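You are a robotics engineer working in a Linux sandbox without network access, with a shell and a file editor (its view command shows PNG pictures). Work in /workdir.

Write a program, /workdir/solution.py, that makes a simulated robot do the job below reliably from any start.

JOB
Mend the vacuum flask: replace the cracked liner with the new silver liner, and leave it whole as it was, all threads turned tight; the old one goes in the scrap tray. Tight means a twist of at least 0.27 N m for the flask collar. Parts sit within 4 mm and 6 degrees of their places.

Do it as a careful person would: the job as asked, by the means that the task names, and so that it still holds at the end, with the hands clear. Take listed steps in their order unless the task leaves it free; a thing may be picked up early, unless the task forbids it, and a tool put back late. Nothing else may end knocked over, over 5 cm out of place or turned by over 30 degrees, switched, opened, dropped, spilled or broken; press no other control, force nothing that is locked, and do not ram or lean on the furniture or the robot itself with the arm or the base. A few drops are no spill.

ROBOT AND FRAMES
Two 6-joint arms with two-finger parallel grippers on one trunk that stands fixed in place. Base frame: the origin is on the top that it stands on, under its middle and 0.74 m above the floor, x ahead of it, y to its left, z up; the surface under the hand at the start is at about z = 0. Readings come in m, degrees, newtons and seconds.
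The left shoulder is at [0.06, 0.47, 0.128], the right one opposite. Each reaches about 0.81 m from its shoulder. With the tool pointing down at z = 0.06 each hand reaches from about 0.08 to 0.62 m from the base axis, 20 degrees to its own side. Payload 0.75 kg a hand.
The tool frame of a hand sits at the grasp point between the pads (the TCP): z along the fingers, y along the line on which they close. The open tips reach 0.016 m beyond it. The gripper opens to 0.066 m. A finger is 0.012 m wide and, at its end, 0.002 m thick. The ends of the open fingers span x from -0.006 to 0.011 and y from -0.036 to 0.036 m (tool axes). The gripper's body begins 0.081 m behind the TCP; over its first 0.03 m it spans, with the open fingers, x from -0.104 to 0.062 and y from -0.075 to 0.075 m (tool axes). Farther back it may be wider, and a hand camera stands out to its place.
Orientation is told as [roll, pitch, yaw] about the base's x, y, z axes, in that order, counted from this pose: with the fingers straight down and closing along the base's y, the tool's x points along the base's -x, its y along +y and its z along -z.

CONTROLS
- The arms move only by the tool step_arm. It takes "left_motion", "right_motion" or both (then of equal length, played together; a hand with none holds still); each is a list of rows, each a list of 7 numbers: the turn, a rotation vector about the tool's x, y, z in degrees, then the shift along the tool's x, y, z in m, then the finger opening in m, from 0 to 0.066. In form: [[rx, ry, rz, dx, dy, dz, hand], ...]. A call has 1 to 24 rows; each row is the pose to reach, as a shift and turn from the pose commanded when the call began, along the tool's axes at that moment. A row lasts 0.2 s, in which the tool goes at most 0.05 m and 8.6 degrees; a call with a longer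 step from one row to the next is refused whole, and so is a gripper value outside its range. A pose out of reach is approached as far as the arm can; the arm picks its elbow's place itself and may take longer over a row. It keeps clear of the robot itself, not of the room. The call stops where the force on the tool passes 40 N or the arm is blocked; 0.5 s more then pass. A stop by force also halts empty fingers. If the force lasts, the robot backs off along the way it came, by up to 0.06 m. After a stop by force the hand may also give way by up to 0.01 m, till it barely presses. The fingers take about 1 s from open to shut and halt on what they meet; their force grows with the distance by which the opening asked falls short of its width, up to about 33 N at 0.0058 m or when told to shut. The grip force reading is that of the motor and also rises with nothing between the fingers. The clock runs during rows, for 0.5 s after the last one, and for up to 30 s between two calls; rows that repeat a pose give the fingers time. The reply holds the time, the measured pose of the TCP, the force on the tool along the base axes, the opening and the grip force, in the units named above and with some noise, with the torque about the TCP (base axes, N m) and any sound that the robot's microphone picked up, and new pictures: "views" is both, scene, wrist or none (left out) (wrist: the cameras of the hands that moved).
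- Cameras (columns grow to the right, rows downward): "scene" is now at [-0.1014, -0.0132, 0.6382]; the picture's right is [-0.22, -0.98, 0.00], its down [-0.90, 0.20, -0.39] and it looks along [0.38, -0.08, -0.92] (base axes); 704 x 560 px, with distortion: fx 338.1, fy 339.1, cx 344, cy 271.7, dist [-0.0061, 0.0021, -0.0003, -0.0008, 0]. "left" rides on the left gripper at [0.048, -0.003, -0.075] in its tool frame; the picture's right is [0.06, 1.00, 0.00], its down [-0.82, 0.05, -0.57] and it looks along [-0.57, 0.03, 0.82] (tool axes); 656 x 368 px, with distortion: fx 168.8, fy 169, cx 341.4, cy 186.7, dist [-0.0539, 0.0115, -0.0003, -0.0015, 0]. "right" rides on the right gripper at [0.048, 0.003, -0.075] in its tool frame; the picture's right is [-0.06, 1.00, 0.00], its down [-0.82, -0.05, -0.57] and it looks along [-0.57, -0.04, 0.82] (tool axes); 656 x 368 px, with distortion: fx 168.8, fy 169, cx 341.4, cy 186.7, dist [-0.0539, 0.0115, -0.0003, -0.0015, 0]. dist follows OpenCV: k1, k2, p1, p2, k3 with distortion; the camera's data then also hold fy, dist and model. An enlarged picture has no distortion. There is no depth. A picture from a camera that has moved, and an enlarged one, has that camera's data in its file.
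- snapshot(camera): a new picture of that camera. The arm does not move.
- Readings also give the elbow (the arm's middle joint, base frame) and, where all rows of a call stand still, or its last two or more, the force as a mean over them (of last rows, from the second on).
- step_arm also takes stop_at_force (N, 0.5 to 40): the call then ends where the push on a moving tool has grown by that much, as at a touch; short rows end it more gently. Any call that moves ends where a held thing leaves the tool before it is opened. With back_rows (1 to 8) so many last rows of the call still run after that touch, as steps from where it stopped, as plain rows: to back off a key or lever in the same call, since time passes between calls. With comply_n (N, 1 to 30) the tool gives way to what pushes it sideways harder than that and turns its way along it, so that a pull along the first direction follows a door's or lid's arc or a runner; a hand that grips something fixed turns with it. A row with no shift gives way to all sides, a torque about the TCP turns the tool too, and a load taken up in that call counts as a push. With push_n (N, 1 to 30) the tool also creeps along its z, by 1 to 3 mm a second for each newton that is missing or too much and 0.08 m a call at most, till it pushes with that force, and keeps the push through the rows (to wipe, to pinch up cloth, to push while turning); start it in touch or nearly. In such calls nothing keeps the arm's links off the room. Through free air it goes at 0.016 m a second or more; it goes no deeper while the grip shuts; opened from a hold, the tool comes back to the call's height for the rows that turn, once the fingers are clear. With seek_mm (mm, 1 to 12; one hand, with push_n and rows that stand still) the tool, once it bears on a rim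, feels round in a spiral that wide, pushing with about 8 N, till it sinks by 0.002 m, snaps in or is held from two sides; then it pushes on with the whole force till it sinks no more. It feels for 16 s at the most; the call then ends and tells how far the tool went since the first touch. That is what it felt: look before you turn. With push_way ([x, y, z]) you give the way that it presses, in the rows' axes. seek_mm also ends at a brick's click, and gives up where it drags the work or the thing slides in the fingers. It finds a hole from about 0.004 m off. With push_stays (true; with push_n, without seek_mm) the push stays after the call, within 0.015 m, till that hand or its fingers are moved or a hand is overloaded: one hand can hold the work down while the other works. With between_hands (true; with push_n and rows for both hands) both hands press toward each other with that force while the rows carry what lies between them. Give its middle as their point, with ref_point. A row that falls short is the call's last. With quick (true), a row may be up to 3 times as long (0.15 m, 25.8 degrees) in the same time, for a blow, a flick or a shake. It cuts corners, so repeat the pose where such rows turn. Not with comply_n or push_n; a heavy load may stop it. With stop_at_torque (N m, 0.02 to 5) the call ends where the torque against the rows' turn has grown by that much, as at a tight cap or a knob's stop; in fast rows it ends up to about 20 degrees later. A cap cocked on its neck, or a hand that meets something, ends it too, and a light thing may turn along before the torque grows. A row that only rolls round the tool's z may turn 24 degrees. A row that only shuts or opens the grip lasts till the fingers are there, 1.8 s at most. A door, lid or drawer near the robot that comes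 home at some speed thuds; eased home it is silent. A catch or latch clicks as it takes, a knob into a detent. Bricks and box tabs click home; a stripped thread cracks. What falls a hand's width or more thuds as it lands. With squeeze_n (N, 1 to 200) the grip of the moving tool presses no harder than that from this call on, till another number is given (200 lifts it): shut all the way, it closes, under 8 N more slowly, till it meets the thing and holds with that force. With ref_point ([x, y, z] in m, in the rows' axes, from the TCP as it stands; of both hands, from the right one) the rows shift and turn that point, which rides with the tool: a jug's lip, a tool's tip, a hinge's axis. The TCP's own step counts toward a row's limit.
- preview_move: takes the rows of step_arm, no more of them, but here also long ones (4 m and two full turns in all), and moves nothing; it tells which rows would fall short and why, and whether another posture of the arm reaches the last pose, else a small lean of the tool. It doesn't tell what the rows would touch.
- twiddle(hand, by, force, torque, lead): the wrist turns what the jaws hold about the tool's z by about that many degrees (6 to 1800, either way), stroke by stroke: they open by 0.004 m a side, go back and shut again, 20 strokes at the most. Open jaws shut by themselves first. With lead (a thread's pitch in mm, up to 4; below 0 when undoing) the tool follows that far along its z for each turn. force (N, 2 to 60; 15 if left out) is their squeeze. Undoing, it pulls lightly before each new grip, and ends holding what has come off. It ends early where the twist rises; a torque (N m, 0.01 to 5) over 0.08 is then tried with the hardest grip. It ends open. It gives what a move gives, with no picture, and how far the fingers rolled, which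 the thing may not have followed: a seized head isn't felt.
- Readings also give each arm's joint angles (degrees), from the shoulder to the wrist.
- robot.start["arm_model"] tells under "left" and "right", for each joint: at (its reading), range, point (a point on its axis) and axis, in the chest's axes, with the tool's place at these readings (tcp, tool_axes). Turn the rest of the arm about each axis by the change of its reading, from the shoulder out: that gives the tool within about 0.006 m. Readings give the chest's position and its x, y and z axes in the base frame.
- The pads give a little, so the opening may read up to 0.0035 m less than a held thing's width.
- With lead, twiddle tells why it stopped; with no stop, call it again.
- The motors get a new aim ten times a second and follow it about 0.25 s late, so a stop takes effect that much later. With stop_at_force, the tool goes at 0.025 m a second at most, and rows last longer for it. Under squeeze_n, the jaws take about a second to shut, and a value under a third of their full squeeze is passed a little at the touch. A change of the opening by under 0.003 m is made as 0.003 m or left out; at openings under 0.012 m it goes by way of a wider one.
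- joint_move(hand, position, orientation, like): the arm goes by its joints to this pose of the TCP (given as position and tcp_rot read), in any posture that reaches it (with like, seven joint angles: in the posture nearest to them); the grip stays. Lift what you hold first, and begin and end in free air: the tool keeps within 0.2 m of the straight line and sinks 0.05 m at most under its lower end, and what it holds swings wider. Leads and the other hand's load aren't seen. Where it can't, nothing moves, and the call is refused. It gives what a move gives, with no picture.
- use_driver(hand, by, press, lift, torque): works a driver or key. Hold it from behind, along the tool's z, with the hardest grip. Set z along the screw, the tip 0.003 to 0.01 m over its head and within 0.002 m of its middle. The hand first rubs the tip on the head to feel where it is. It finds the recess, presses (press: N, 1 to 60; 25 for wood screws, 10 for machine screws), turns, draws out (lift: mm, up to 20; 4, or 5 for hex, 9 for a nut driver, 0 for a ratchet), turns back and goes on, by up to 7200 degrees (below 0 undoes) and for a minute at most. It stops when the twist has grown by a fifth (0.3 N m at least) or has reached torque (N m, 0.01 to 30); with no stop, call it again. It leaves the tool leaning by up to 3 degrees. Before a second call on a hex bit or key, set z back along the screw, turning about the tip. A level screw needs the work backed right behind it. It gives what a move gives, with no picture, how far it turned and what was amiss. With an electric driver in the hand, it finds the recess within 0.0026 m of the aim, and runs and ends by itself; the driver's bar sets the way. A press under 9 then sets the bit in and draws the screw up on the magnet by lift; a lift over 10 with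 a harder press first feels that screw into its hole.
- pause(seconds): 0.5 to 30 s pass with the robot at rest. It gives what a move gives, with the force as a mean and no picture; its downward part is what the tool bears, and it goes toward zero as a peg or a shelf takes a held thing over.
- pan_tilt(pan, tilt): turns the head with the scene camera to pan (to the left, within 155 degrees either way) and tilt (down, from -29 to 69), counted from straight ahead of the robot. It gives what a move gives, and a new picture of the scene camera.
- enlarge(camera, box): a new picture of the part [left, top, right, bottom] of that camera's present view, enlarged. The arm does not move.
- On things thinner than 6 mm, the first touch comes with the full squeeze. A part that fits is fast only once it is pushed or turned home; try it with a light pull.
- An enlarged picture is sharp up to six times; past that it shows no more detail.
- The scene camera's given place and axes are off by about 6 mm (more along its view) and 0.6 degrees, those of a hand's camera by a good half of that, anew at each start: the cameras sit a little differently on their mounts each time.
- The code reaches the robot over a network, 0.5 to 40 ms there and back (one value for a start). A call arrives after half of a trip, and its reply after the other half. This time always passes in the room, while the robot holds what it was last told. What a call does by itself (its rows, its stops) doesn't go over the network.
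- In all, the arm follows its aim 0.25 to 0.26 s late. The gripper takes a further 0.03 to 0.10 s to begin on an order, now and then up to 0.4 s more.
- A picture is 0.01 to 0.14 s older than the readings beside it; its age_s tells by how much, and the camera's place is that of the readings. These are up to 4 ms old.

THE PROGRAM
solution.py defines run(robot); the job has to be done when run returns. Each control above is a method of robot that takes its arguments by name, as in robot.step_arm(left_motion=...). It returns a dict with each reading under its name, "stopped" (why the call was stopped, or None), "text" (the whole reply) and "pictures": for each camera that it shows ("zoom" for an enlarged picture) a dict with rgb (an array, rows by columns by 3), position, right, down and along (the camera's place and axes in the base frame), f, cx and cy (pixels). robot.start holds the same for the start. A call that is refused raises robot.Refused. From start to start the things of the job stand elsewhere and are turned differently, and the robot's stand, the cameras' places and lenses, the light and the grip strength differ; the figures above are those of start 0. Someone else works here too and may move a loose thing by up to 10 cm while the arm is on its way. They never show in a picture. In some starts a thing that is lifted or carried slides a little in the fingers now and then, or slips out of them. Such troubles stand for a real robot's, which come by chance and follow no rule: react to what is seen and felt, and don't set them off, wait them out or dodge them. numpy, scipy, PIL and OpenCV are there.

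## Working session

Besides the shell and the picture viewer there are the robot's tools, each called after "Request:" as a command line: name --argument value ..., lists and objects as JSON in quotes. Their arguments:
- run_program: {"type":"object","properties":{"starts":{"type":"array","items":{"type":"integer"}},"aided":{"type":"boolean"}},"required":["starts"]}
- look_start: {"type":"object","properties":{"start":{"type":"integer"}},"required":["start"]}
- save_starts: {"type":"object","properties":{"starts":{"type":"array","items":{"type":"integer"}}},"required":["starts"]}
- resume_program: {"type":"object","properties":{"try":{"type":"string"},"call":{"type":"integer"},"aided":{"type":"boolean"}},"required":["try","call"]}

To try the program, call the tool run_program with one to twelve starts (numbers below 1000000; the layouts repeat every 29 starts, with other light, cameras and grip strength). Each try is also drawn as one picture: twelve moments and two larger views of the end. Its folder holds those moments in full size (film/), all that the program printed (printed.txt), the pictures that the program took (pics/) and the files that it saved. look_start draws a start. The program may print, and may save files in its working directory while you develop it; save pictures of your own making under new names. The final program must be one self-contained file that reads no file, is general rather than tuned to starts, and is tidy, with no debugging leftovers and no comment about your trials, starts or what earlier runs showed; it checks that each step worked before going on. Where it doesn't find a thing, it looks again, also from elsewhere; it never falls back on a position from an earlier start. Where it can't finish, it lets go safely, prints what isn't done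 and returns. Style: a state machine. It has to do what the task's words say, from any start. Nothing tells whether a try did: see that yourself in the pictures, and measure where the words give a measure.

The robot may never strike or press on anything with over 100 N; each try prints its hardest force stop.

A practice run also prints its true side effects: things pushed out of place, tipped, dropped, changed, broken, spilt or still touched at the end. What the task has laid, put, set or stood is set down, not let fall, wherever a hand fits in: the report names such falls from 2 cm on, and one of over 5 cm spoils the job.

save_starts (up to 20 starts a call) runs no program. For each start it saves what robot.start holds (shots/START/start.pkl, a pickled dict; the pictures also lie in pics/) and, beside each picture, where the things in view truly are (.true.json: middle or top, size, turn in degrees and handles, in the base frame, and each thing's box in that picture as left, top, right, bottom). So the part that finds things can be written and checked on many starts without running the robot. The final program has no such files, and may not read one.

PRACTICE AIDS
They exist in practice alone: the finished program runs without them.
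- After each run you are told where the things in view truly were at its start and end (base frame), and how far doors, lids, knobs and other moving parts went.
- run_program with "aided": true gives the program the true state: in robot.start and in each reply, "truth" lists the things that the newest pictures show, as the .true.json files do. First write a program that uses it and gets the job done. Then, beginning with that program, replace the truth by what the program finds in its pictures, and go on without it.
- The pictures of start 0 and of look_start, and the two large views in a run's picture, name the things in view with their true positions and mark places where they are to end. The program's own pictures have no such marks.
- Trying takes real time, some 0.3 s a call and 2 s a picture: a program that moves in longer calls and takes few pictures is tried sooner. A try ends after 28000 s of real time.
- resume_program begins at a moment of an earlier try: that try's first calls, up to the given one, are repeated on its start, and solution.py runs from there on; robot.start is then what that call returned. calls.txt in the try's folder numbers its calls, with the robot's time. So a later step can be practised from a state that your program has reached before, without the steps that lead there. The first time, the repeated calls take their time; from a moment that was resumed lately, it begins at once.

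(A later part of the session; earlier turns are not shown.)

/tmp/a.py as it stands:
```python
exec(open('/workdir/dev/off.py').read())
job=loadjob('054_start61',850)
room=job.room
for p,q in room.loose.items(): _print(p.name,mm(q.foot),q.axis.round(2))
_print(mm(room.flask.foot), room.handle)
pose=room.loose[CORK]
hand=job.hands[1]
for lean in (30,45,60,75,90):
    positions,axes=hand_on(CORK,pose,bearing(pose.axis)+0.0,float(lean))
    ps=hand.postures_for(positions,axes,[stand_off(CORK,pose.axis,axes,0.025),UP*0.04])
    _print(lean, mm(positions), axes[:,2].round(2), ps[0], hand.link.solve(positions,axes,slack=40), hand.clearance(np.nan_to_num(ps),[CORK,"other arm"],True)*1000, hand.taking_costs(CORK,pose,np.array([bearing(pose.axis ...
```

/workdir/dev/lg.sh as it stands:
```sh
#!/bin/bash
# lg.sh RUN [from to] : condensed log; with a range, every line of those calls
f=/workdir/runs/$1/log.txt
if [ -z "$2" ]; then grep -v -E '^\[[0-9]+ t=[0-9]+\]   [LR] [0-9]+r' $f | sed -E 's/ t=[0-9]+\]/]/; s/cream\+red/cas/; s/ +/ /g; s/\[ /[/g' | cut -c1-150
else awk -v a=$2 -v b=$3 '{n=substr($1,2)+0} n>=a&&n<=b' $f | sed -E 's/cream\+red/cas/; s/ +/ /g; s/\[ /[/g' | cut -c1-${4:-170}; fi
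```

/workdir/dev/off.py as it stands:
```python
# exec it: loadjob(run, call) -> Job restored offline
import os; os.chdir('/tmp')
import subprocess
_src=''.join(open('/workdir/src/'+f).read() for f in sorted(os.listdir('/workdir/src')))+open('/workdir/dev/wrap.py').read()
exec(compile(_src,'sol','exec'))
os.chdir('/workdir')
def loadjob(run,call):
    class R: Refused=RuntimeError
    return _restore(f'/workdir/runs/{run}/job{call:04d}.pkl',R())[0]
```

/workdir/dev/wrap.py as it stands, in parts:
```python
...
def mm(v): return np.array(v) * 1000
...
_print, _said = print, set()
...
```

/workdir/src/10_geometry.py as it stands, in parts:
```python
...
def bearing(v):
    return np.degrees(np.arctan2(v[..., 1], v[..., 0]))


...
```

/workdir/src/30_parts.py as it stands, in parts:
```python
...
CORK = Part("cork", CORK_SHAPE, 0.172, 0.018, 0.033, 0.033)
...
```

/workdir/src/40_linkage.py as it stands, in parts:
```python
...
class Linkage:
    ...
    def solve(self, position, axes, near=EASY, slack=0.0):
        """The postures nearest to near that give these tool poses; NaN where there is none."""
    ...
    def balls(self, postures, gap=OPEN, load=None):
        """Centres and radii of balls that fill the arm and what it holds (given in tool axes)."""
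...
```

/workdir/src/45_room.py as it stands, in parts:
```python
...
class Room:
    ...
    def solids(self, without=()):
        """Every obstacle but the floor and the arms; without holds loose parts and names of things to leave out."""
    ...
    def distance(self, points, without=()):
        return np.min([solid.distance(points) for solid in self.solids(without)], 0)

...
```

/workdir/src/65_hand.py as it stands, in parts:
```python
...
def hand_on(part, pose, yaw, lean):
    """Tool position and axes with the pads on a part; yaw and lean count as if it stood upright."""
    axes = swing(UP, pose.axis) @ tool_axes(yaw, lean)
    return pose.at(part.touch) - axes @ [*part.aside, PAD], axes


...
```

```bash
cd /workdir; cat >> /tmp/a.py <<'E'
positions,axes=hand_on(CORK,pose,bearing(pose.axis)+0.0,60.0)
c,r=hand.link.balls(hand.link.solve(positions,axes))
for s in room.solids([CORK]):
    d=s.distance(c[0])-r
    if d.min()<0.03: _print(mm(s.middle),mm(s.half),s.radius,d.argmin(),d.min())
_print(room.holder)
E
python3 /tmp/a.py | tail -4; ls runs/054_start61/; ls runs/054_start61/film
```

```text
90 [ 214.4 -266.3   25.5] [ 0.  0. -1.] [ 52.8   7.2 126.3   2.5  46.3  64.2] [ 52.8   7.2 126.3   2.5  46.3  64.2] [-10.8  20.    9.5] [[inf]]
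[ 161. -296.   20.] [ 0.  0. 20.] 0.045 31 -0.008907825834502028
[ 161. -296.    2.] [0. 0. 2.] 0.068 31 0.006401923788306404
Patch(middle=array([ 0.2, -0.3,  0. ]), yaw=np.float64(0.0))
calls.txt
film
film.png
fit001.jpg
fit001.pkl
fit002.jpg
fit002.pkl
fit003.jpg
fit003.pkl
fit004.jpg
fit004.pkl
fit005.jpg
fit005.pkl
fit006.jpg
fit006.pkl
fit007.jpg
fit007.pkl
fit008.jpg
fit008.pkl
fit009.jpg
fit009.pkl
fit010.jpg
fit010.pkl
fit011.jpg
fit011.pkl
fit012.jpg
fit012.pkl
fit013.jpg
fit013.pkl
fit014.jpg
fit014.pkl
fit015.jpg
fit015.pkl
fit016.jpg
fit016.pkl
fit017.jpg
fit017.pkl
fit018.jpg
fit018.pkl
fit019.jpg
fit019.pkl
fit020.jpg
fit020.pkl
fit021.jpg
fit021.pkl
fit022.jpg
fit022.pkl
fit023.jpg
fit023.pkl
fit024.jpg
fit024.pkl
fit025.jpg
fit025.pkl
fit026.jpg
fit026.pkl
fit027.jpg
fit027.pkl
fit028.jpg
fit028.pkl
fit029.jpg
fit029.pkl
fit030.jpg
fit030.pkl
fit031.jpg
fit031.pkl
fit032.jpg
fit032.pkl
fit033.jpg
fit033.pkl
fit034.jpg
fit034.pkl
fit035.jpg
fit035.pkl
fit036.jpg
fit036.pkl
fit037.jpg
fit037.pkl
fit038.jpg
fit038.pkl
fit039.jpg
fit039.pkl
fit040.jpg
fit040.pkl
fit041.jpg
fit041.pkl
fit042.jpg
fit042.pkl
fit043.jpg
fit043.pkl
fit044.jpg
fit044.pkl
fit045.jpg
fit045.pkl
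fit046.jpg
fit046.pkl
fit047.jpg
fit047.pkl
fit048.jpg
fit048.pkl
fit049.jpg
fit049.pkl
fit050.jpg
fit050.pkl
fit051.jpg
fit051.pkl
fit052.jpg
fit052.pkl
fit053.jpg
fit053.pkl
fit054.jpg
fit054.pkl
fit055.jpg
fit055.pkl
fit056.jpg
fit056.pkl
fit057.jpg
fit057.pkl
fit058.jpg
fit058.pkl
fit059.jpg
fit059.pkl
fit060.jpg
fit060.pkl
fit061.jpg
fit061.pkl
fit062.jpg
fit062.pkl
fit063.jpg
fit063.pkl
fit064.jpg
fit064.pkl
fit065.jpg
fit065.pkl
fit066.jpg
fit066.pkl
fit067.jpg
fit067.pkl
fit068.jpg
fit068.pkl
fit069.jpg
fit069.pkl
fit070.jpg
fit070.pkl
fit071.jpg
fit071.pkl
fit072.jpg
fit072.pkl
fit073.jpg
fit073.pkl
fit074.jpg
fit074.pkl
fit075.jpg
fit075.pkl
fit076.jpg
fit076.pkl
fit077.jpg
fit077.pkl
fit078.jpg
fit078.pkl
fit079.jpg
fit079.pkl
fit080.jpg
fit080.pkl
fit081.jpg
fit081.pkl
fit082.jpg
fit082.pkl
fit083.jpg
fit083.pkl
fit084.jpg
fit084.pkl
fit085.jpg
fit085.pkl
fit086.jpg
fit086.pkl
fit087.jpg
fit087.pkl
fit088.jpg
fit088.pkl
fit089.jpg
fit089.pkl
fit090.jpg
fit090.pkl
fit091.jpg
fit091.pkl
fit092.jpg
fit092.pkl
fit093.jpg
fit093.pkl
fit094.jpg
fit094.pkl
fit095.jpg
fit095.pkl
fit096.jpg
fit096.pkl
fit097.jpg
fit097.pkl
fit098.jpg
fit098.pkl
fit099.jpg
fit099.pkl
fit100.jpg
fit100.pkl
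fit101.jpg
fit101.pkl
fit102.jpg
fit102.pkl
fit103.jpg
fit103.pkl
fit104.jpg
fit104.pkl
fit105.jpg
fit105.pkl
fit106.jpg
fit106.pkl
fit107.jpg
fit107.pkl
fit108.jpg
fit108.pkl
fit109.jpg
fit109.pkl
fit110.jpg
fit110.pkl
fit111.jpg
fit111.pkl
fit112.jpg
fit112.pkl
fit113.jpg
fit113.pkl
fit114.jpg
fit114.pkl
fit115.jpg
fit115.pkl
fit116.jpg
fit116.pkl
fit117.jpg
fit117.pkl
fit118.jpg
fit118.pkl
fit119.jpg
fit119.pkl
fit120.jpg
fit120.pkl
fit121.jpg
fit121.pkl
fit122.jpg
fit122.pkl
fit123.jpg
fit123.pkl
fit124.jpg
fit124.pkl
fit125.jpg
fit125.pkl
fit126.jpg
fit126.pkl
fit127.jpg
fit127.pkl
fit128.jpg
fit128.pkl
fit129.jpg
fit129.pkl
fit130.jpg
fit130.pkl
fit131.jpg
fit131.pkl
fit132.jpg
fit132.pkl
fit133.jpg
fit133.pkl
fit134.jpg
fit134.pkl
fit135.jpg
fit135.pkl
fit136.jpg
fit136.pkl
fit137.jpg
fit137.pkl
fit138.jpg
fit138.pkl
fit139.jpg
fit139.pkl
fit140.jpg
fit140.pkl
fit141.jpg
fit141.pkl
fit142.jpg
fit142.pkl
fit143.jpg
fit143.pkl
fit144.jpg
fit144.pkl
fit145.jpg
fit145.pkl
fit146.jpg
fit146.pkl
fit147.jpg
fit147.pkl
fit148.jpg
fit148.pkl
fit149.jpg
fit149.pkl
fit150.jpg
fit150.pkl
fit151.jpg
fit151.pkl
fit152.jpg
fit152.pkl
fit153.jpg
fit153.pkl
fit154.jpg
fit154.pkl
fit155.jpg
fit155.pkl
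fit156.jpg
fit156.pkl
fit157.jpg
fit157.pkl
fit158.jpg
fit158.pkl
fit159.jpg
fit159.pkl
fit160.jpg
fit160.pkl
fit161.jpg
fit161.pkl
fit162.jpg
fit162.pkl
fit163.jpg
fit163.pkl
fit164.jpg
fit164.pkl
fit165.jpg
fit165.pkl
fit166.jpg
fit166.pkl
fit167.jpg
fit167.pkl
fit168.jpg
fit168.pkl
fit169.jpg
fit169.pkl
fit170.jpg
fit170.pkl
fit171.jpg
fit171.pkl
fit172.jpg
fit172.pkl
fit173.jpg
fit173.pkl
fit174.jpg
fit174.pkl
fit175.jpg
fit175.pkl
fit176.jpg
fit176.pkl
fit177.jpg
fit177.pkl
fit178.jpg
fit178.pkl
fit179.jpg
fit179.pkl
fit180.jpg
fit180.pkl
fit181.jpg
fit181.pkl
fit182.jpg
fit182.pkl
fit183.jpg
fit183.pkl
fit184.jpg
fit184.pkl
fit185.jpg
fit185.pkl
fit186.jpg
fit186.pkl
fit187.jpg
fit187.pkl
fit188.jpg
fit188.pkl
fit189.jpg
fit189.pkl
fit190.jpg
fit190.pkl
fit191.jpg
fit191.pkl
fit192.jpg
fit192.pkl
fit193.jpg
fit193.pkl
fit194.jpg
fit194.pkl
fit195.jpg
fit195.pkl
fit196.jpg
fit196.pkl
fit197.jpg
fit197.pkl
fit198.jpg
fit198.pkl
fit199.jpg
fit199.pkl
fit200.jpg
fit200.pkl
fit201.jpg
fit201.pkl
fit202.jpg
fit202.pkl
fit203.jpg
fit203.pkl
fit204.jpg
fit204.pkl
fit205.jpg
fit205.pkl
fit206.jpg
fit206.pkl
fit207.jpg
fit207.pkl
fit208.jpg
fit208.pkl
fit209.jpg
fit209.pkl
fit210.jpg
fit210.pkl
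fit211.jpg
fit211.pkl
fit212.jpg
fit212.pkl
fit213.jpg
fit213.pkl
fit214.jpg
fit214.pkl
fit215.jpg
fit215.pkl
fit216.jpg
fit216.pkl
fit217.jpg
fit217.pkl
fit218.jpg
fit218.pkl
fit219.jpg
fit219.pkl
fit220.jpg
fit220.pkl
fit221.jpg
fit221.pkl
fit222.jpg
fit222.pkl
fit223.jpg
fit223.pkl
fit224.jpg
fit224.pkl
fit225.jpg
fit225.pkl
fit226.jpg
fit226.pkl
fit227.jpg
fit227.pkl
fit228.jpg
fit228.pkl
fit229.jpg
fit229.pkl
fit230.jpg
fit230.pkl
fit231.jpg
fit231.pkl
fit232.jpg
fit232.pkl
fit233.jpg
fit233.pkl
fit234.jpg
fit234.pkl
fit235.jpg
fit235.pkl
fit236.jpg
fit236.pkl
fit237.jpg
fit237.pkl
fit238.jpg
fit238.pkl
fit239.jpg
fit239.pkl
fit240.jpg
fit240.pkl
fit241.jpg
fit241.pkl
fit242.jpg
fit242.pkl
fit243.jpg
fit243.pkl
fit244.jpg
fit244.pkl
fit245.jpg
fit245.pkl
fit246.jpg
fit246.pkl
fit247.jpg
fit247.pkl
fit248.jpg
fit248.pkl
fit249.jpg
fit249.pkl
fit250.jpg
fit250.pkl
fit251.jpg
fit251.pkl
fit252.jpg
fit252.pkl
fit253.jpg
fit253.pkl
fit254.jpg
fit254.pkl
fit255.jpg
fit255.pkl
fit256.jpg
fit256.pkl
fit257.jpg
fit257.pkl
fit258.jpg
fit258.pkl
fit259.jpg
fit259.pkl
fit260.jpg
fit260.pkl
fit261.jpg
fit261.pkl
fit262.jpg
fit262.pkl
fit263.jpg
fit263.pkl
fit264.jpg
fit264.pkl
fit265.jpg
fit265.pkl
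fit266.jpg
fit266.pkl
fit267.jpg
fit267.pkl
fit268.jpg
fit268.pkl
fit269.jpg
fit269.pkl
fit270.jpg
fit270.pkl
fit271.jpg
fit271.pkl
fit272.jpg
fit272.pkl
fit273.jpg
fit273.pkl
fit274.jpg
fit274.pkl
fit275.jpg
fit275.pkl
fit276.jpg
fit276.pkl
fit277.jpg
fit277.pkl
fit278.jpg
fit278.pkl
fit279.jpg
fit279.pkl
fit280.jpg
fit280.pkl
fit281.jpg
fit281.pkl
fit282.jpg
fit282.pkl
fit283.jpg
fit283.pkl
fit284.jpg
fit284.pkl
fit285.jpg
fit285.pkl
fit286.jpg
fit286.pkl
fit287.jpg
fit287.pkl
fit288.jpg
fit288.pkl
fit289.jpg
fit289.pkl
fit290.jpg
fit290.pkl
fit291.jpg
fit291.pkl
fit292.jpg
fit292.pkl
fit293.jpg
fit293.pkl
fit294.jpg
fit294.pkl
fit295.jpg
fit295.pkl
fit296.jpg
fit296.pkl
fit297.jpg
fit297.pkl
fit298.jpg
fit298.pkl
fit299.jpg
fit299.pkl
fit300.jpg
fit300.pkl
fit301.jpg
fit301.pkl
fit302.jpg
fit302.pkl
fit303.jpg
fit303.pkl
fit304.jpg
fit304.pkl
fit305.jpg
fit305.pkl
fit306.jpg
fit306.pkl
fit307.jpg
fit307.pkl
fit308.jpg
fit308.pkl
fit309.jpg
fit309.pkl
fit310.jpg
fit310.pkl
fit311.jpg
fit311.pkl
job0000.pkl
job0002.pkl
job0007.pkl
job0018.pkl
job0030.pkl
job0033.pkl
job0068.pkl
job0072.pkl
job0100.pkl
job0104.pkl
job0114.pkl
job0154.pkl
job0157.pkl
job0187.pkl
job0190.pkl
job0257.pkl
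job0262.pkl
job0267.pkl
job0270.pkl
job0274.pkl
job0319.pkl
job0322.pkl
job0360.pkl
job0363.pkl
job0433.pkl
job0438.pkl
job0448.pkl
job0499.pkl
job0502.pkl
job0544.pkl
job0548.pkl
job0551.pkl
job0572.pkl
job0577.pkl
job0582.pkl
job0588.pkl
job0592.pkl
job0638.pkl
job0766.pkl
job0769.pkl
job0787.pkl
job0792.pkl
job0796.pkl
job0801.pkl
job0809.pkl
job0846.pkl
job0850.pkl
job0860.pkl
job0867.pkl
job0877.pkl
job0884.pkl
job0886.pkl
job0890.pkl
job0900.pkl
job0907.pkl
job0909.pkl
job0913.pkl
job0923.pkl
job0930.pkl
job0932.pkl
job0936.pkl
job0946.pkl
job0953.pkl
job0955.pkl
job0959.pkl
job0969.pkl
job0976.pkl
job0978.pkl
job0982.pkl
job0992.pkl
job0999.pkl
job1001.pkl
job1005.pkl
job1015.pkl
job1022.pkl
job1024.pkl
job1028.pkl
job1038.pkl
job1045.pkl
job1049.pkl
job1053.pkl
job1063.pkl
job1070.pkl
job1072.pkl
job1076.pkl
job1086.pkl
job1093.pkl
job1095.pkl
job1099.pkl
job1109.pkl
job1116.pkl
job1119.pkl
job1123.pkl
job1133.pkl
job1140.pkl
job1143.pkl
job1147.pkl
job1157.pkl
job1164.pkl
job1167.pkl
job1171.pkl
job1181.pkl
job1188.pkl
job1191.pkl
job1195.pkl
job1205.pkl
job1212.pkl
job1215.pkl
job1219.pkl
job1229.pkl
job1236.pkl
job1238.pkl
job1242.pkl
job1252.pkl
job1259.pkl
job1261.pkl
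job1265.pkl
job1275.pkl
job1282.pkl
job1284.pkl
job1288.pkl
job1298.pkl
job1305.pkl
job1307.pkl
job1311.pkl
log.txt
pics
printed.txt
solution.py
00_0s.png
01_254s.png
02_642s.png
03_1215s.png
04_1462s.png
05_1556s.png
06_1697s.png
07_1780s.png
08_1844s.png
09_1907s.png
10_1962s.png
11_2028s.png
```

```bash
cd /workdir; grep -n "TROUBLE" runs/054_start65/log.txt | cut -c1-140; n=$(grep "come down on its place" runs/054_start65/log.txt | head -1 | sed -E 's/^\[([0-9]+).*/\1/'); dev/lg.sh 054_start65 $((n-14)) $((n+3)) 190
```

```text
267:[199 t=341] !! TROUBLE SIM the held thing left the tool
314:[231 t=394] !! TROUBLE the right arm was stopped in row 17 (right hand): the held thing left the tool; the commanded pose is now the mea
434:[328 t=543] !! TROUBLE the seal has left the fingers
591:[455 t=760] !! TROUBLE the cracked liner does not come down on its place
1185:[926 t=1453] !! TROUBLE SIM the held thing left the tool
[441 t=733] L 7r p=[191.6 247.4 208.1] q=[54.4 -48.4 143.5 10.3 39.1 -12.2] F=[2.5, -4.9, 0.7] Mz=-0.01 gap=34.6/32 
[442 t=735] L 7r p=[191.6 248.2 206.6] q=[54.6 -48.6 143.8 9.9 38.8 -11.8] F=[2.1, -3.2, 2.6] Mz=0.01 gap=34.6/32 
[443 t=737] L 7r p=[191.8 247.6 203. ] q=[54.6 -48.3 144.5 9.9 37.9 -12. ] F=[1.3, 1.1, 3.1] Mz=-0.05 gap=34.6/31 
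[444 t=738] L 7r p=[192.1 247.2 199.7] q=[54.7 -48.1 145. 10.1 37.2 -12. ] F=[-0.8, 0.0, 0.2] Mz=0.0 gap=34.6/32 
[445 t=740] L 7r p=[191.9 248.1 197.9] q=[54.5 -48.2 145.3 10.3 37.1 -12.2] F=[3.9, -2.9, 2.4] Mz=-0.05 gap=34.6/32 
[446 t=742] L 7r p=[192. 248.1 196.6] q=[54.2 -48.3 145.8 11. 36.4 -12.7] F=[3.2, -2.2, 2.1] Mz=-0.08 gap=34.6/32 
[447 t=744] L 7r p=[192.1 247.3 192.6] q=[54.5 -47.8 146.1 10.7 35.9 -12.8] F=[-0.2, 0.4, 1.9] Mz=-0.03 gap=34.6/32 
[448 t=746] L 7r p=[191.4 247.7 191. ] q=[54.5 -47.8 146.4 10.7 35.8 -12.7] F=[3.7, -2.3, 1.3] Mz=-0.02 gap=34.6/32 
[449 t=748] L 7r p=[191.6 247.9 188.5] q=[54.5 -48. 147.2 11.1 34.8 -13.1] F=[4.3, -3.9, 2.2] Mz=-0.04 gap=34.6/32 
[450 t=750] L 7r p=[191.9 247.8 184.5] q=[54.7 -47.4 147.5 10.5 34.4 -12.5] F=[0.6, 1.0, 1.2] Mz=-0.01 gap=34.6/32 
[451 t=752] L 7r p=[191.5 247.5 183.7] q=[54.7 -47.5 147.7 10.9 34.1 -13.1] F=[3.9, -3.9, 1.9] Mz=-0.03 gap=34.6/32 
[452 t=754] L 7r p=[192. 247.5 181.5] q=[54.6 -47.5 148.4 11.4 33.1 -13.3] F=[4.5, -3.6, 1.1] Mz=-0.03 gap=34.9/32 
[453 t=756] L 7r p=[191.8 247.9 180.7] q=[54.5 -47.6 148.5 11.6 33.1 -13.6] F=[3.1, -2.0, 2.0] Mz=-0.03 gap=34.6/32 
[454 t=758] L 7r p=[191. 245.8 179.7] q=[55. -47.3 148.8 11.4 32.2 -12.6] F=[-0.8, 1.2, 8.6] Mz=-0.02 gap=34.6/32 
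[455 t=760] L 6r p=[191.3 244.8 179.9] q=[55. -47.3 149. 12. 31.5 -12.7] F=[-2.1, 1.0, 11.6] Mz=-0.02 gap=34.6/33 
[455 t=760] > feel short 11.1 off [-2.2 -5.1 11.1]
[455 t=760] > lower short 9.1 target [196.2 249.4 4. ]
[455 t=760] !! TROUBLE the cracked liner does not come down on its place
[455 t=760] == RECOVER inside=[]
[456 t=761] L 5r p=[188.9 242.9 180.6] q=[54.5 -47.3 149.1 14.9 31.6 -16.7] F=[-2.8, 1.3, -3.3] Mz=0.04 gap=34.6/32 
[457 t=763] L 5r p=[184.6 240.9 190.4] q=[54.2 -47.6 147.2 17. 34.6 -19.7] F=[0.3, -2.5, -6.6] Mz=0.07 gap=34.6/33 
[458 t=764] L 5r p=[186.5 241.6 191.3] q=[54.1 -47.8 147.2 16.2 34.2 -18.6] F=[2.6, -3.6, 1.5] Mz=-0.04 gap=34.6/32 
```

```bash
cd /workdir; dev/lg.sh 054_start65 | awk '{n=substr($1,2)+0} n>=395&&n<=530' | grep -v "slide n" | cut -c1-150
```

```text
[397] fit#71 cas top=[191.6 -135.6 133.9] d=[-5.3 -9.6 -1.7] ax=[-0.2 0.3] sup=0.73 sc=0.68
[398] fit#72 tarnish top=[190. -134. 189.4] d=[-1.6 1.6 2.5] ax=[-0.1 -0.2] sup=0.86 sc=0.71
[404] fit#73 tarnish top=[189.9 -134. 189.4] d=[-1.7 1.6 2.5] ax=[-0. -0.2] sup=0.88 sc=0.74
[412] > feel short -0.5 off [-1. -0.4 -0.5]
[430] > feel short 3.3 off [-1. 1.9 -3.3]
[431] fit#74 tarnish top=[188.7 -132.6 318.7] d=[-0.3 -0.5 0.1] ax=[0.5 -0.9] sup=0.93 sc=0.77
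[431] > check_hold cracked liner touch@[1.4 0.6 6.7] tilt [-40.6 -0.6]
[436] fit#75 tarnish top=[198. 250.1 240.3] d=[0.2 -0.3 -0.3] ax=[0. 0.5] sup=0.87 sc=0.82
[436] > check_hold cracked liner touch@[1.4 0.5 7.2] tilt [-40.7 -0.6]
[455] > feel short 11.1 off [-2.2 -5.1 11.1]
[455] > lower short 9.1 target [196.2 249.4 4. ]
[455] !! TROUBLE the cracked liner does not come down on its place
[455] == RECOVER inside=[]
[467] fit#76 tarnish top=[58.7 120.4 183.4] d=[0.7 0.6 -12.2] ax=[0.1 -0.7] sup=0.86 sc=0.75
[467] > check_hold cracked liner touch@[10.5 1.2 15.3] tilt [-40.9 -0.1]
[470] > feel short 4.0 off [1.2 -0.9 4.2]
[470] > lower short 2.2 target [60. 120. 0.]
[479] > feel short -2.8 off [0.9 1.3 2.6]
[489] == SURVEY inside=[]
[493] fit#77 cas top=[196.1 -123.1 128.3] d=[4.5 12.5 -5.6] ax=[-0.9 -0.3] sup=0.79 sc=0.77
[493] handle 69 q=0.82
[493] > find_flask True [191.6 -135.6 -1.1] 69.0
[494] fit#78 tarnish top=[64.9 128.1 172. ] d=[4.3 11.5 -6.3] ax=[-0.4 -0.6] sup=0.80 sc=0.73
[494] > find_part cracked liner True [60.6 116.6 2.3]
[495] fit#79 None top=[68. -159.9 167.9] d=[2.1 -3.1 -8.1] ax=[-0.3 -0.5] sup=0.80 sc=0.76
[495] > find_part new liner True [66. -156.8 -0. ]
[496] fit#80 orange top=[-24.3 -219.6 -0.5] d=[15.2 0.5 -11. ] ax=[-0.3 0.1] sup=0.92 sc=0.88
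[496] > find_part seal True [-39.5 -220.2 -1.5]
[497] fit#81 cream top=[412.1 -292.6 57.8] d=[12.7 5.5 -8.3] ax=[-0.2 -0.6] sup=0.76 sc=0.81
[497] > find_part collar True [399.4 -298.2 -1. ]
[498] fit#82 cork top=[314.6 -336.3 23.2] d=[14.4 3.8 -12.3] ax=[0.1 -0.5] sup=0.97 sc=0.91
[498] > find_part cork True [300.2 -340.1 -0.6]
[499] fit#83 red top=[313.2 -235. 35.8] d=[13.3 4.4 -10.5] ax=[-0.4 -0.4] sup=0.93 sc=0.91
[499] > find_part cup True [299.9 -239.4 -0.6]
[499] == SCRAP inside=[]
[505] fit#84 tarnish top=[56.6 120.2 176.6] d=[-4. 3.6 -1.7] ax=[-0. -0.1] sup=0.95 sc=0.83
[508] fit#85 tarnish top=[56.6 120.3 176.7] d=[0. 0. 0.1] ax=[-0.1 -0.2] sup=0.86 sc=0.80
[513] > feel short -2.1 off [0.4 -0.9 -2.1]
[516] fit#86 tarnish top=[57.6 120.7 188.9] d=[1.3 -0.1 0.1] ax=[0.2 -0.9] sup=0.93 sc=0.82
[516] > check_hold cracked liner touch@[2.4 0.9 5. ] tilt [0.2 0.6]
[519] fit#87 tarnish top=[194.9 250.8 241. ] d=[-0.9 -0.1 -0.1] ax=[-0.2 0.4] sup=0.82 sc=0.78
[519] > check_hold cracked liner touch@[2.9 0.2 5.1] tilt [0.2 0.5]
```

```bash
cd /workdir; grep -l "out of reach" runs/05[0-4]_*/log.txt | tr '\n' ' '; echo; grep -h "out of reach" runs/054_start64/log.txt | head -4 | cut -c1-330; grep -c "out of reach" runs/053_*/log.txt | tr '\n' ' '; cat dev/t9.py | head -40
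```

```text
runs/052_start31/log.txt runs/052_start32/log.txt runs/052_start40/log.txt runs/054_start64/log.txt 
[318 t=541]   L 24r p=[393.4 112.2 189.8] q=[ 47.3  -1.7 119.9 -32.2   1.5  13.6] F=[-0.5, -0.5, 2.1] Mz=0.07 gap=66.0/0   left hand out of reach, approached as far as the arm can: row 15 (row 15: the arm can't take that pose from this posture; short by 0.017 m and 4.0 degrees)
[319 t=542]   L 17r p=[393.3 112.  189.3] q=[ 47.3  -1.6 119.9 -31.9   1.4  13.3] F=[-1.7, -0.9, 2.1] Mz=0.1 gap=66.0/0   left hand out of reach, approached as far as the arm can: row 1 (row 1: the arm can't take that pose from this posture; short by 0.007 m and 2.0 degrees)
[320 t=543]   L 16r p=[385.  115.8 229.8] q=[ 47.7  -6.7 120.3 -33.6   1.3  14.8] F=[5.6, -6.3, -0.3] Mz=0.06 gap=66.0/0   left hand out of reach, approached as far as the arm can: row 4 (row 4: the arm can't take that pose from this posture; short by 0.015 m and 3.0 degrees)
[323 t=553]   L 13r p=[377.2 110.7 235.3] q=[ 48.6  -7.4 120.7 -74.7   0.1  55.5] F=[-4.4, 4.4, -0.2] Mz=0.13 gap=66.0/0   left hand out of reach, approached as far as the arm can: row 1 (row 1: the arm can't take that pose from this posture; short by 0.005 m and 2.0 degrees)
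runs/053_start29/log.txt:0 runs/053_start30/log.txt:0 runs/053_start34/log.txt:0 runs/053_start37/log.txt:0 runs/053_start38/log.txt:0 runs/053_start39/log.txt:0 runs/053_start40/log.txt:0 runs/053_start41/log.txt:0 runs/053_start42/log.txt:0 runs/053_start43/log.txt:0 runs/053_start44/log.txt:0 runs/053_start45/log.txt:0 exec(open('/workdir/dev/t5.py').read().split("if __name__")[0].replace("def flask_shape","def _fs").replace("FL=flask_shape([COLLAR,CUP])","FL=FLASK.shape"))
class FR:
    def __init__(s,st): s.start=st
def setup(n):
    st=dict(start(n)); T=truth(n); v=View(st['pictures']['scene']); S=Survey(v,[FA(st,'left'),FA(st,'right')]); room=Room()
    room.bench=S.find_bench(); room.walls=S.find_walls(room.bench); room.leaflet=S.find_leaflet(room); room.tray=S.find_tray(room); room.holder=S.find_holder(room)
    room.flask=Pose(at_height(T['flask collar']['centre'],0),UP); room.handle=T['flask casing']['yaw']
    t=T['new silver liner']; c=np.array(t['centre'])
    if c[2]>.05: room.loose[NEW_LINER]=Pose(at_height(c,0),UP)
    else:
        P=S.scan(room,NEW_LINER.shape,lying(NEW_LINER.shape),()); room.loose[NEW_LINER]=min(P,key=lambda p:norm(p.at(.088)-c))
    for h in ('left','right'):
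        L=Linkage(h); p=np.array([.28,-.42*L.mirror,.34]); q=L.solve(p,tool_axes(0.)); m=L.mirror
        st[h+'_position']=p; st[h+'_tcp_rot']=[0,0,0]; st[h+'_joint angles']=np.insert((q-[0,ELBOW_SET,-ELBOW_SET,0,0,0])*[m,1,1,m,1,m],2,0)
    rig=Rig(FR(st)); L,R=Hand(rig,'left',room),Hand(rig,'right',room); L.other,R.other=R,L
    w,s=(R,L) if room.tray.middle[1]>0 else (L,R)
    return room,w,s,S
if __name__=='__main__':
  for n in map(int,sys.argv[1:]):
    room,w,s,S=setup(n); t0=time.time(); o=f'{n} {w.side[0]} flask {room.flask.foot[:2]*1000} tray {room.tray.middle[:2]*1000}'
    try:
        st=plan_station(room,w,s); t1=time.time(); room.planned=[Solid.post(scrap_spot(room,st.scrap),.032,.176)]
        hc=handle_costs(s,st.foot,np.array(st.handle),["flask","other arm",NEW_LINER]); room.planned=[]
        o+=f' -> {st.foot[:2]*1000} h{st.handle:.0f} hc{hc*10} dW {norm((st.foot-w.link.shoulder)[:2])*1000:.0f} way {in_the_way(room.loose[NEW_LINER].foot,room.flask.foot,st.foot,st.handle):.1f}'
        o+=f" lin {w.grasp_costs(NEW_LINER,room.loose[NEW_LINER],YAWS,LEANS[:1],.06,[NEW_LINER]).min():.2f}"
        h,yaw,lean,_=plan_carry((w,s),FLASK,room.flask,st.foot[None],np.zeros(1),st.handle-room.handle,['flask','other arm',NEW_LINER]); o+=f' carry {h.side[0]} {lean:.0f} {t1-t0:.1f}s'
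        for a in (w,s): V=plan_views(a,room.flask,4); o+=' '+','.join(f'{angle_between(x[:,2],-UP):.0f}' for p,x in V)
    except Trouble as e: o+=f' TROUBLE {e}'
    print(o.replace('. ',' ').replace('.]',']').replace('  ',' '),flush=True)
```

```bash
cd /workdir; for r in 31 32 40; do grep -c "out of reach" runs/052_start$r/log.txt; grep -h "out of reach" runs/052_start$r/log.txt | head -2 | sed -E 's/ +/ /g; s/approached as far as the arm can//' | cut -c1-260; done; grep -n "FINGERS_DOWN =" src/*.py; sed -n 1,101p src/10_geometry.py | grep -n "^def \|^class "
```

```text
1
[57 t=113] R 5r p=[ 69.9 -140.5 23.9] q=[88.4 29.3 95.9 -0.3 89.7 -1.8] F=[0.7, 3.8, 0.9] Mz=0.02 gap=65.9/0 right hand out of reach, : row 2 (row 2: the arm would meet the robot's body; short by 0.003 m and 0.0 degrees)
1
[24 t=59] L 17r p=[ 53.9 -95.2 254.2] q=[103.4 31.8 48.3 -39.1 84.1 68.9] F=[-0.3, -2.0, 3.9] Mz=0.1 gap=66.0/0 left hand out of reach, : row 17 (row 17: the arm would meet the robot's body; short by 0.004 m and 0.0 degrees)
12
[361 t=606] !! TROUBLE the handle is out of reach
[377 t=627] !! TROUBLE the handle is out of reach
src/10_geometry.py:7:FINGERS_DOWN = np.diag([-1.0, 1.0, -1.0])
10:def norm(v):
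14:def unit(v):
19:def turn(rotvec):
24:def rotvec_of(matrix):
28:def wrap(angle):
32:def bearing(v):
36:def heading(angle):
41:def at_height(p, z):
45:def angle_between(a, b):
49:def swing(a, b):
54:def about(axis, angles):
65:def tool_axes(yaw, lean=0.0):
70:def lattice(*axes):
74:def least(costs):
79:def climb(score, start, steps, count, rounds):
90:class Pose(namedtuple("Pose", "foot axis")):
```

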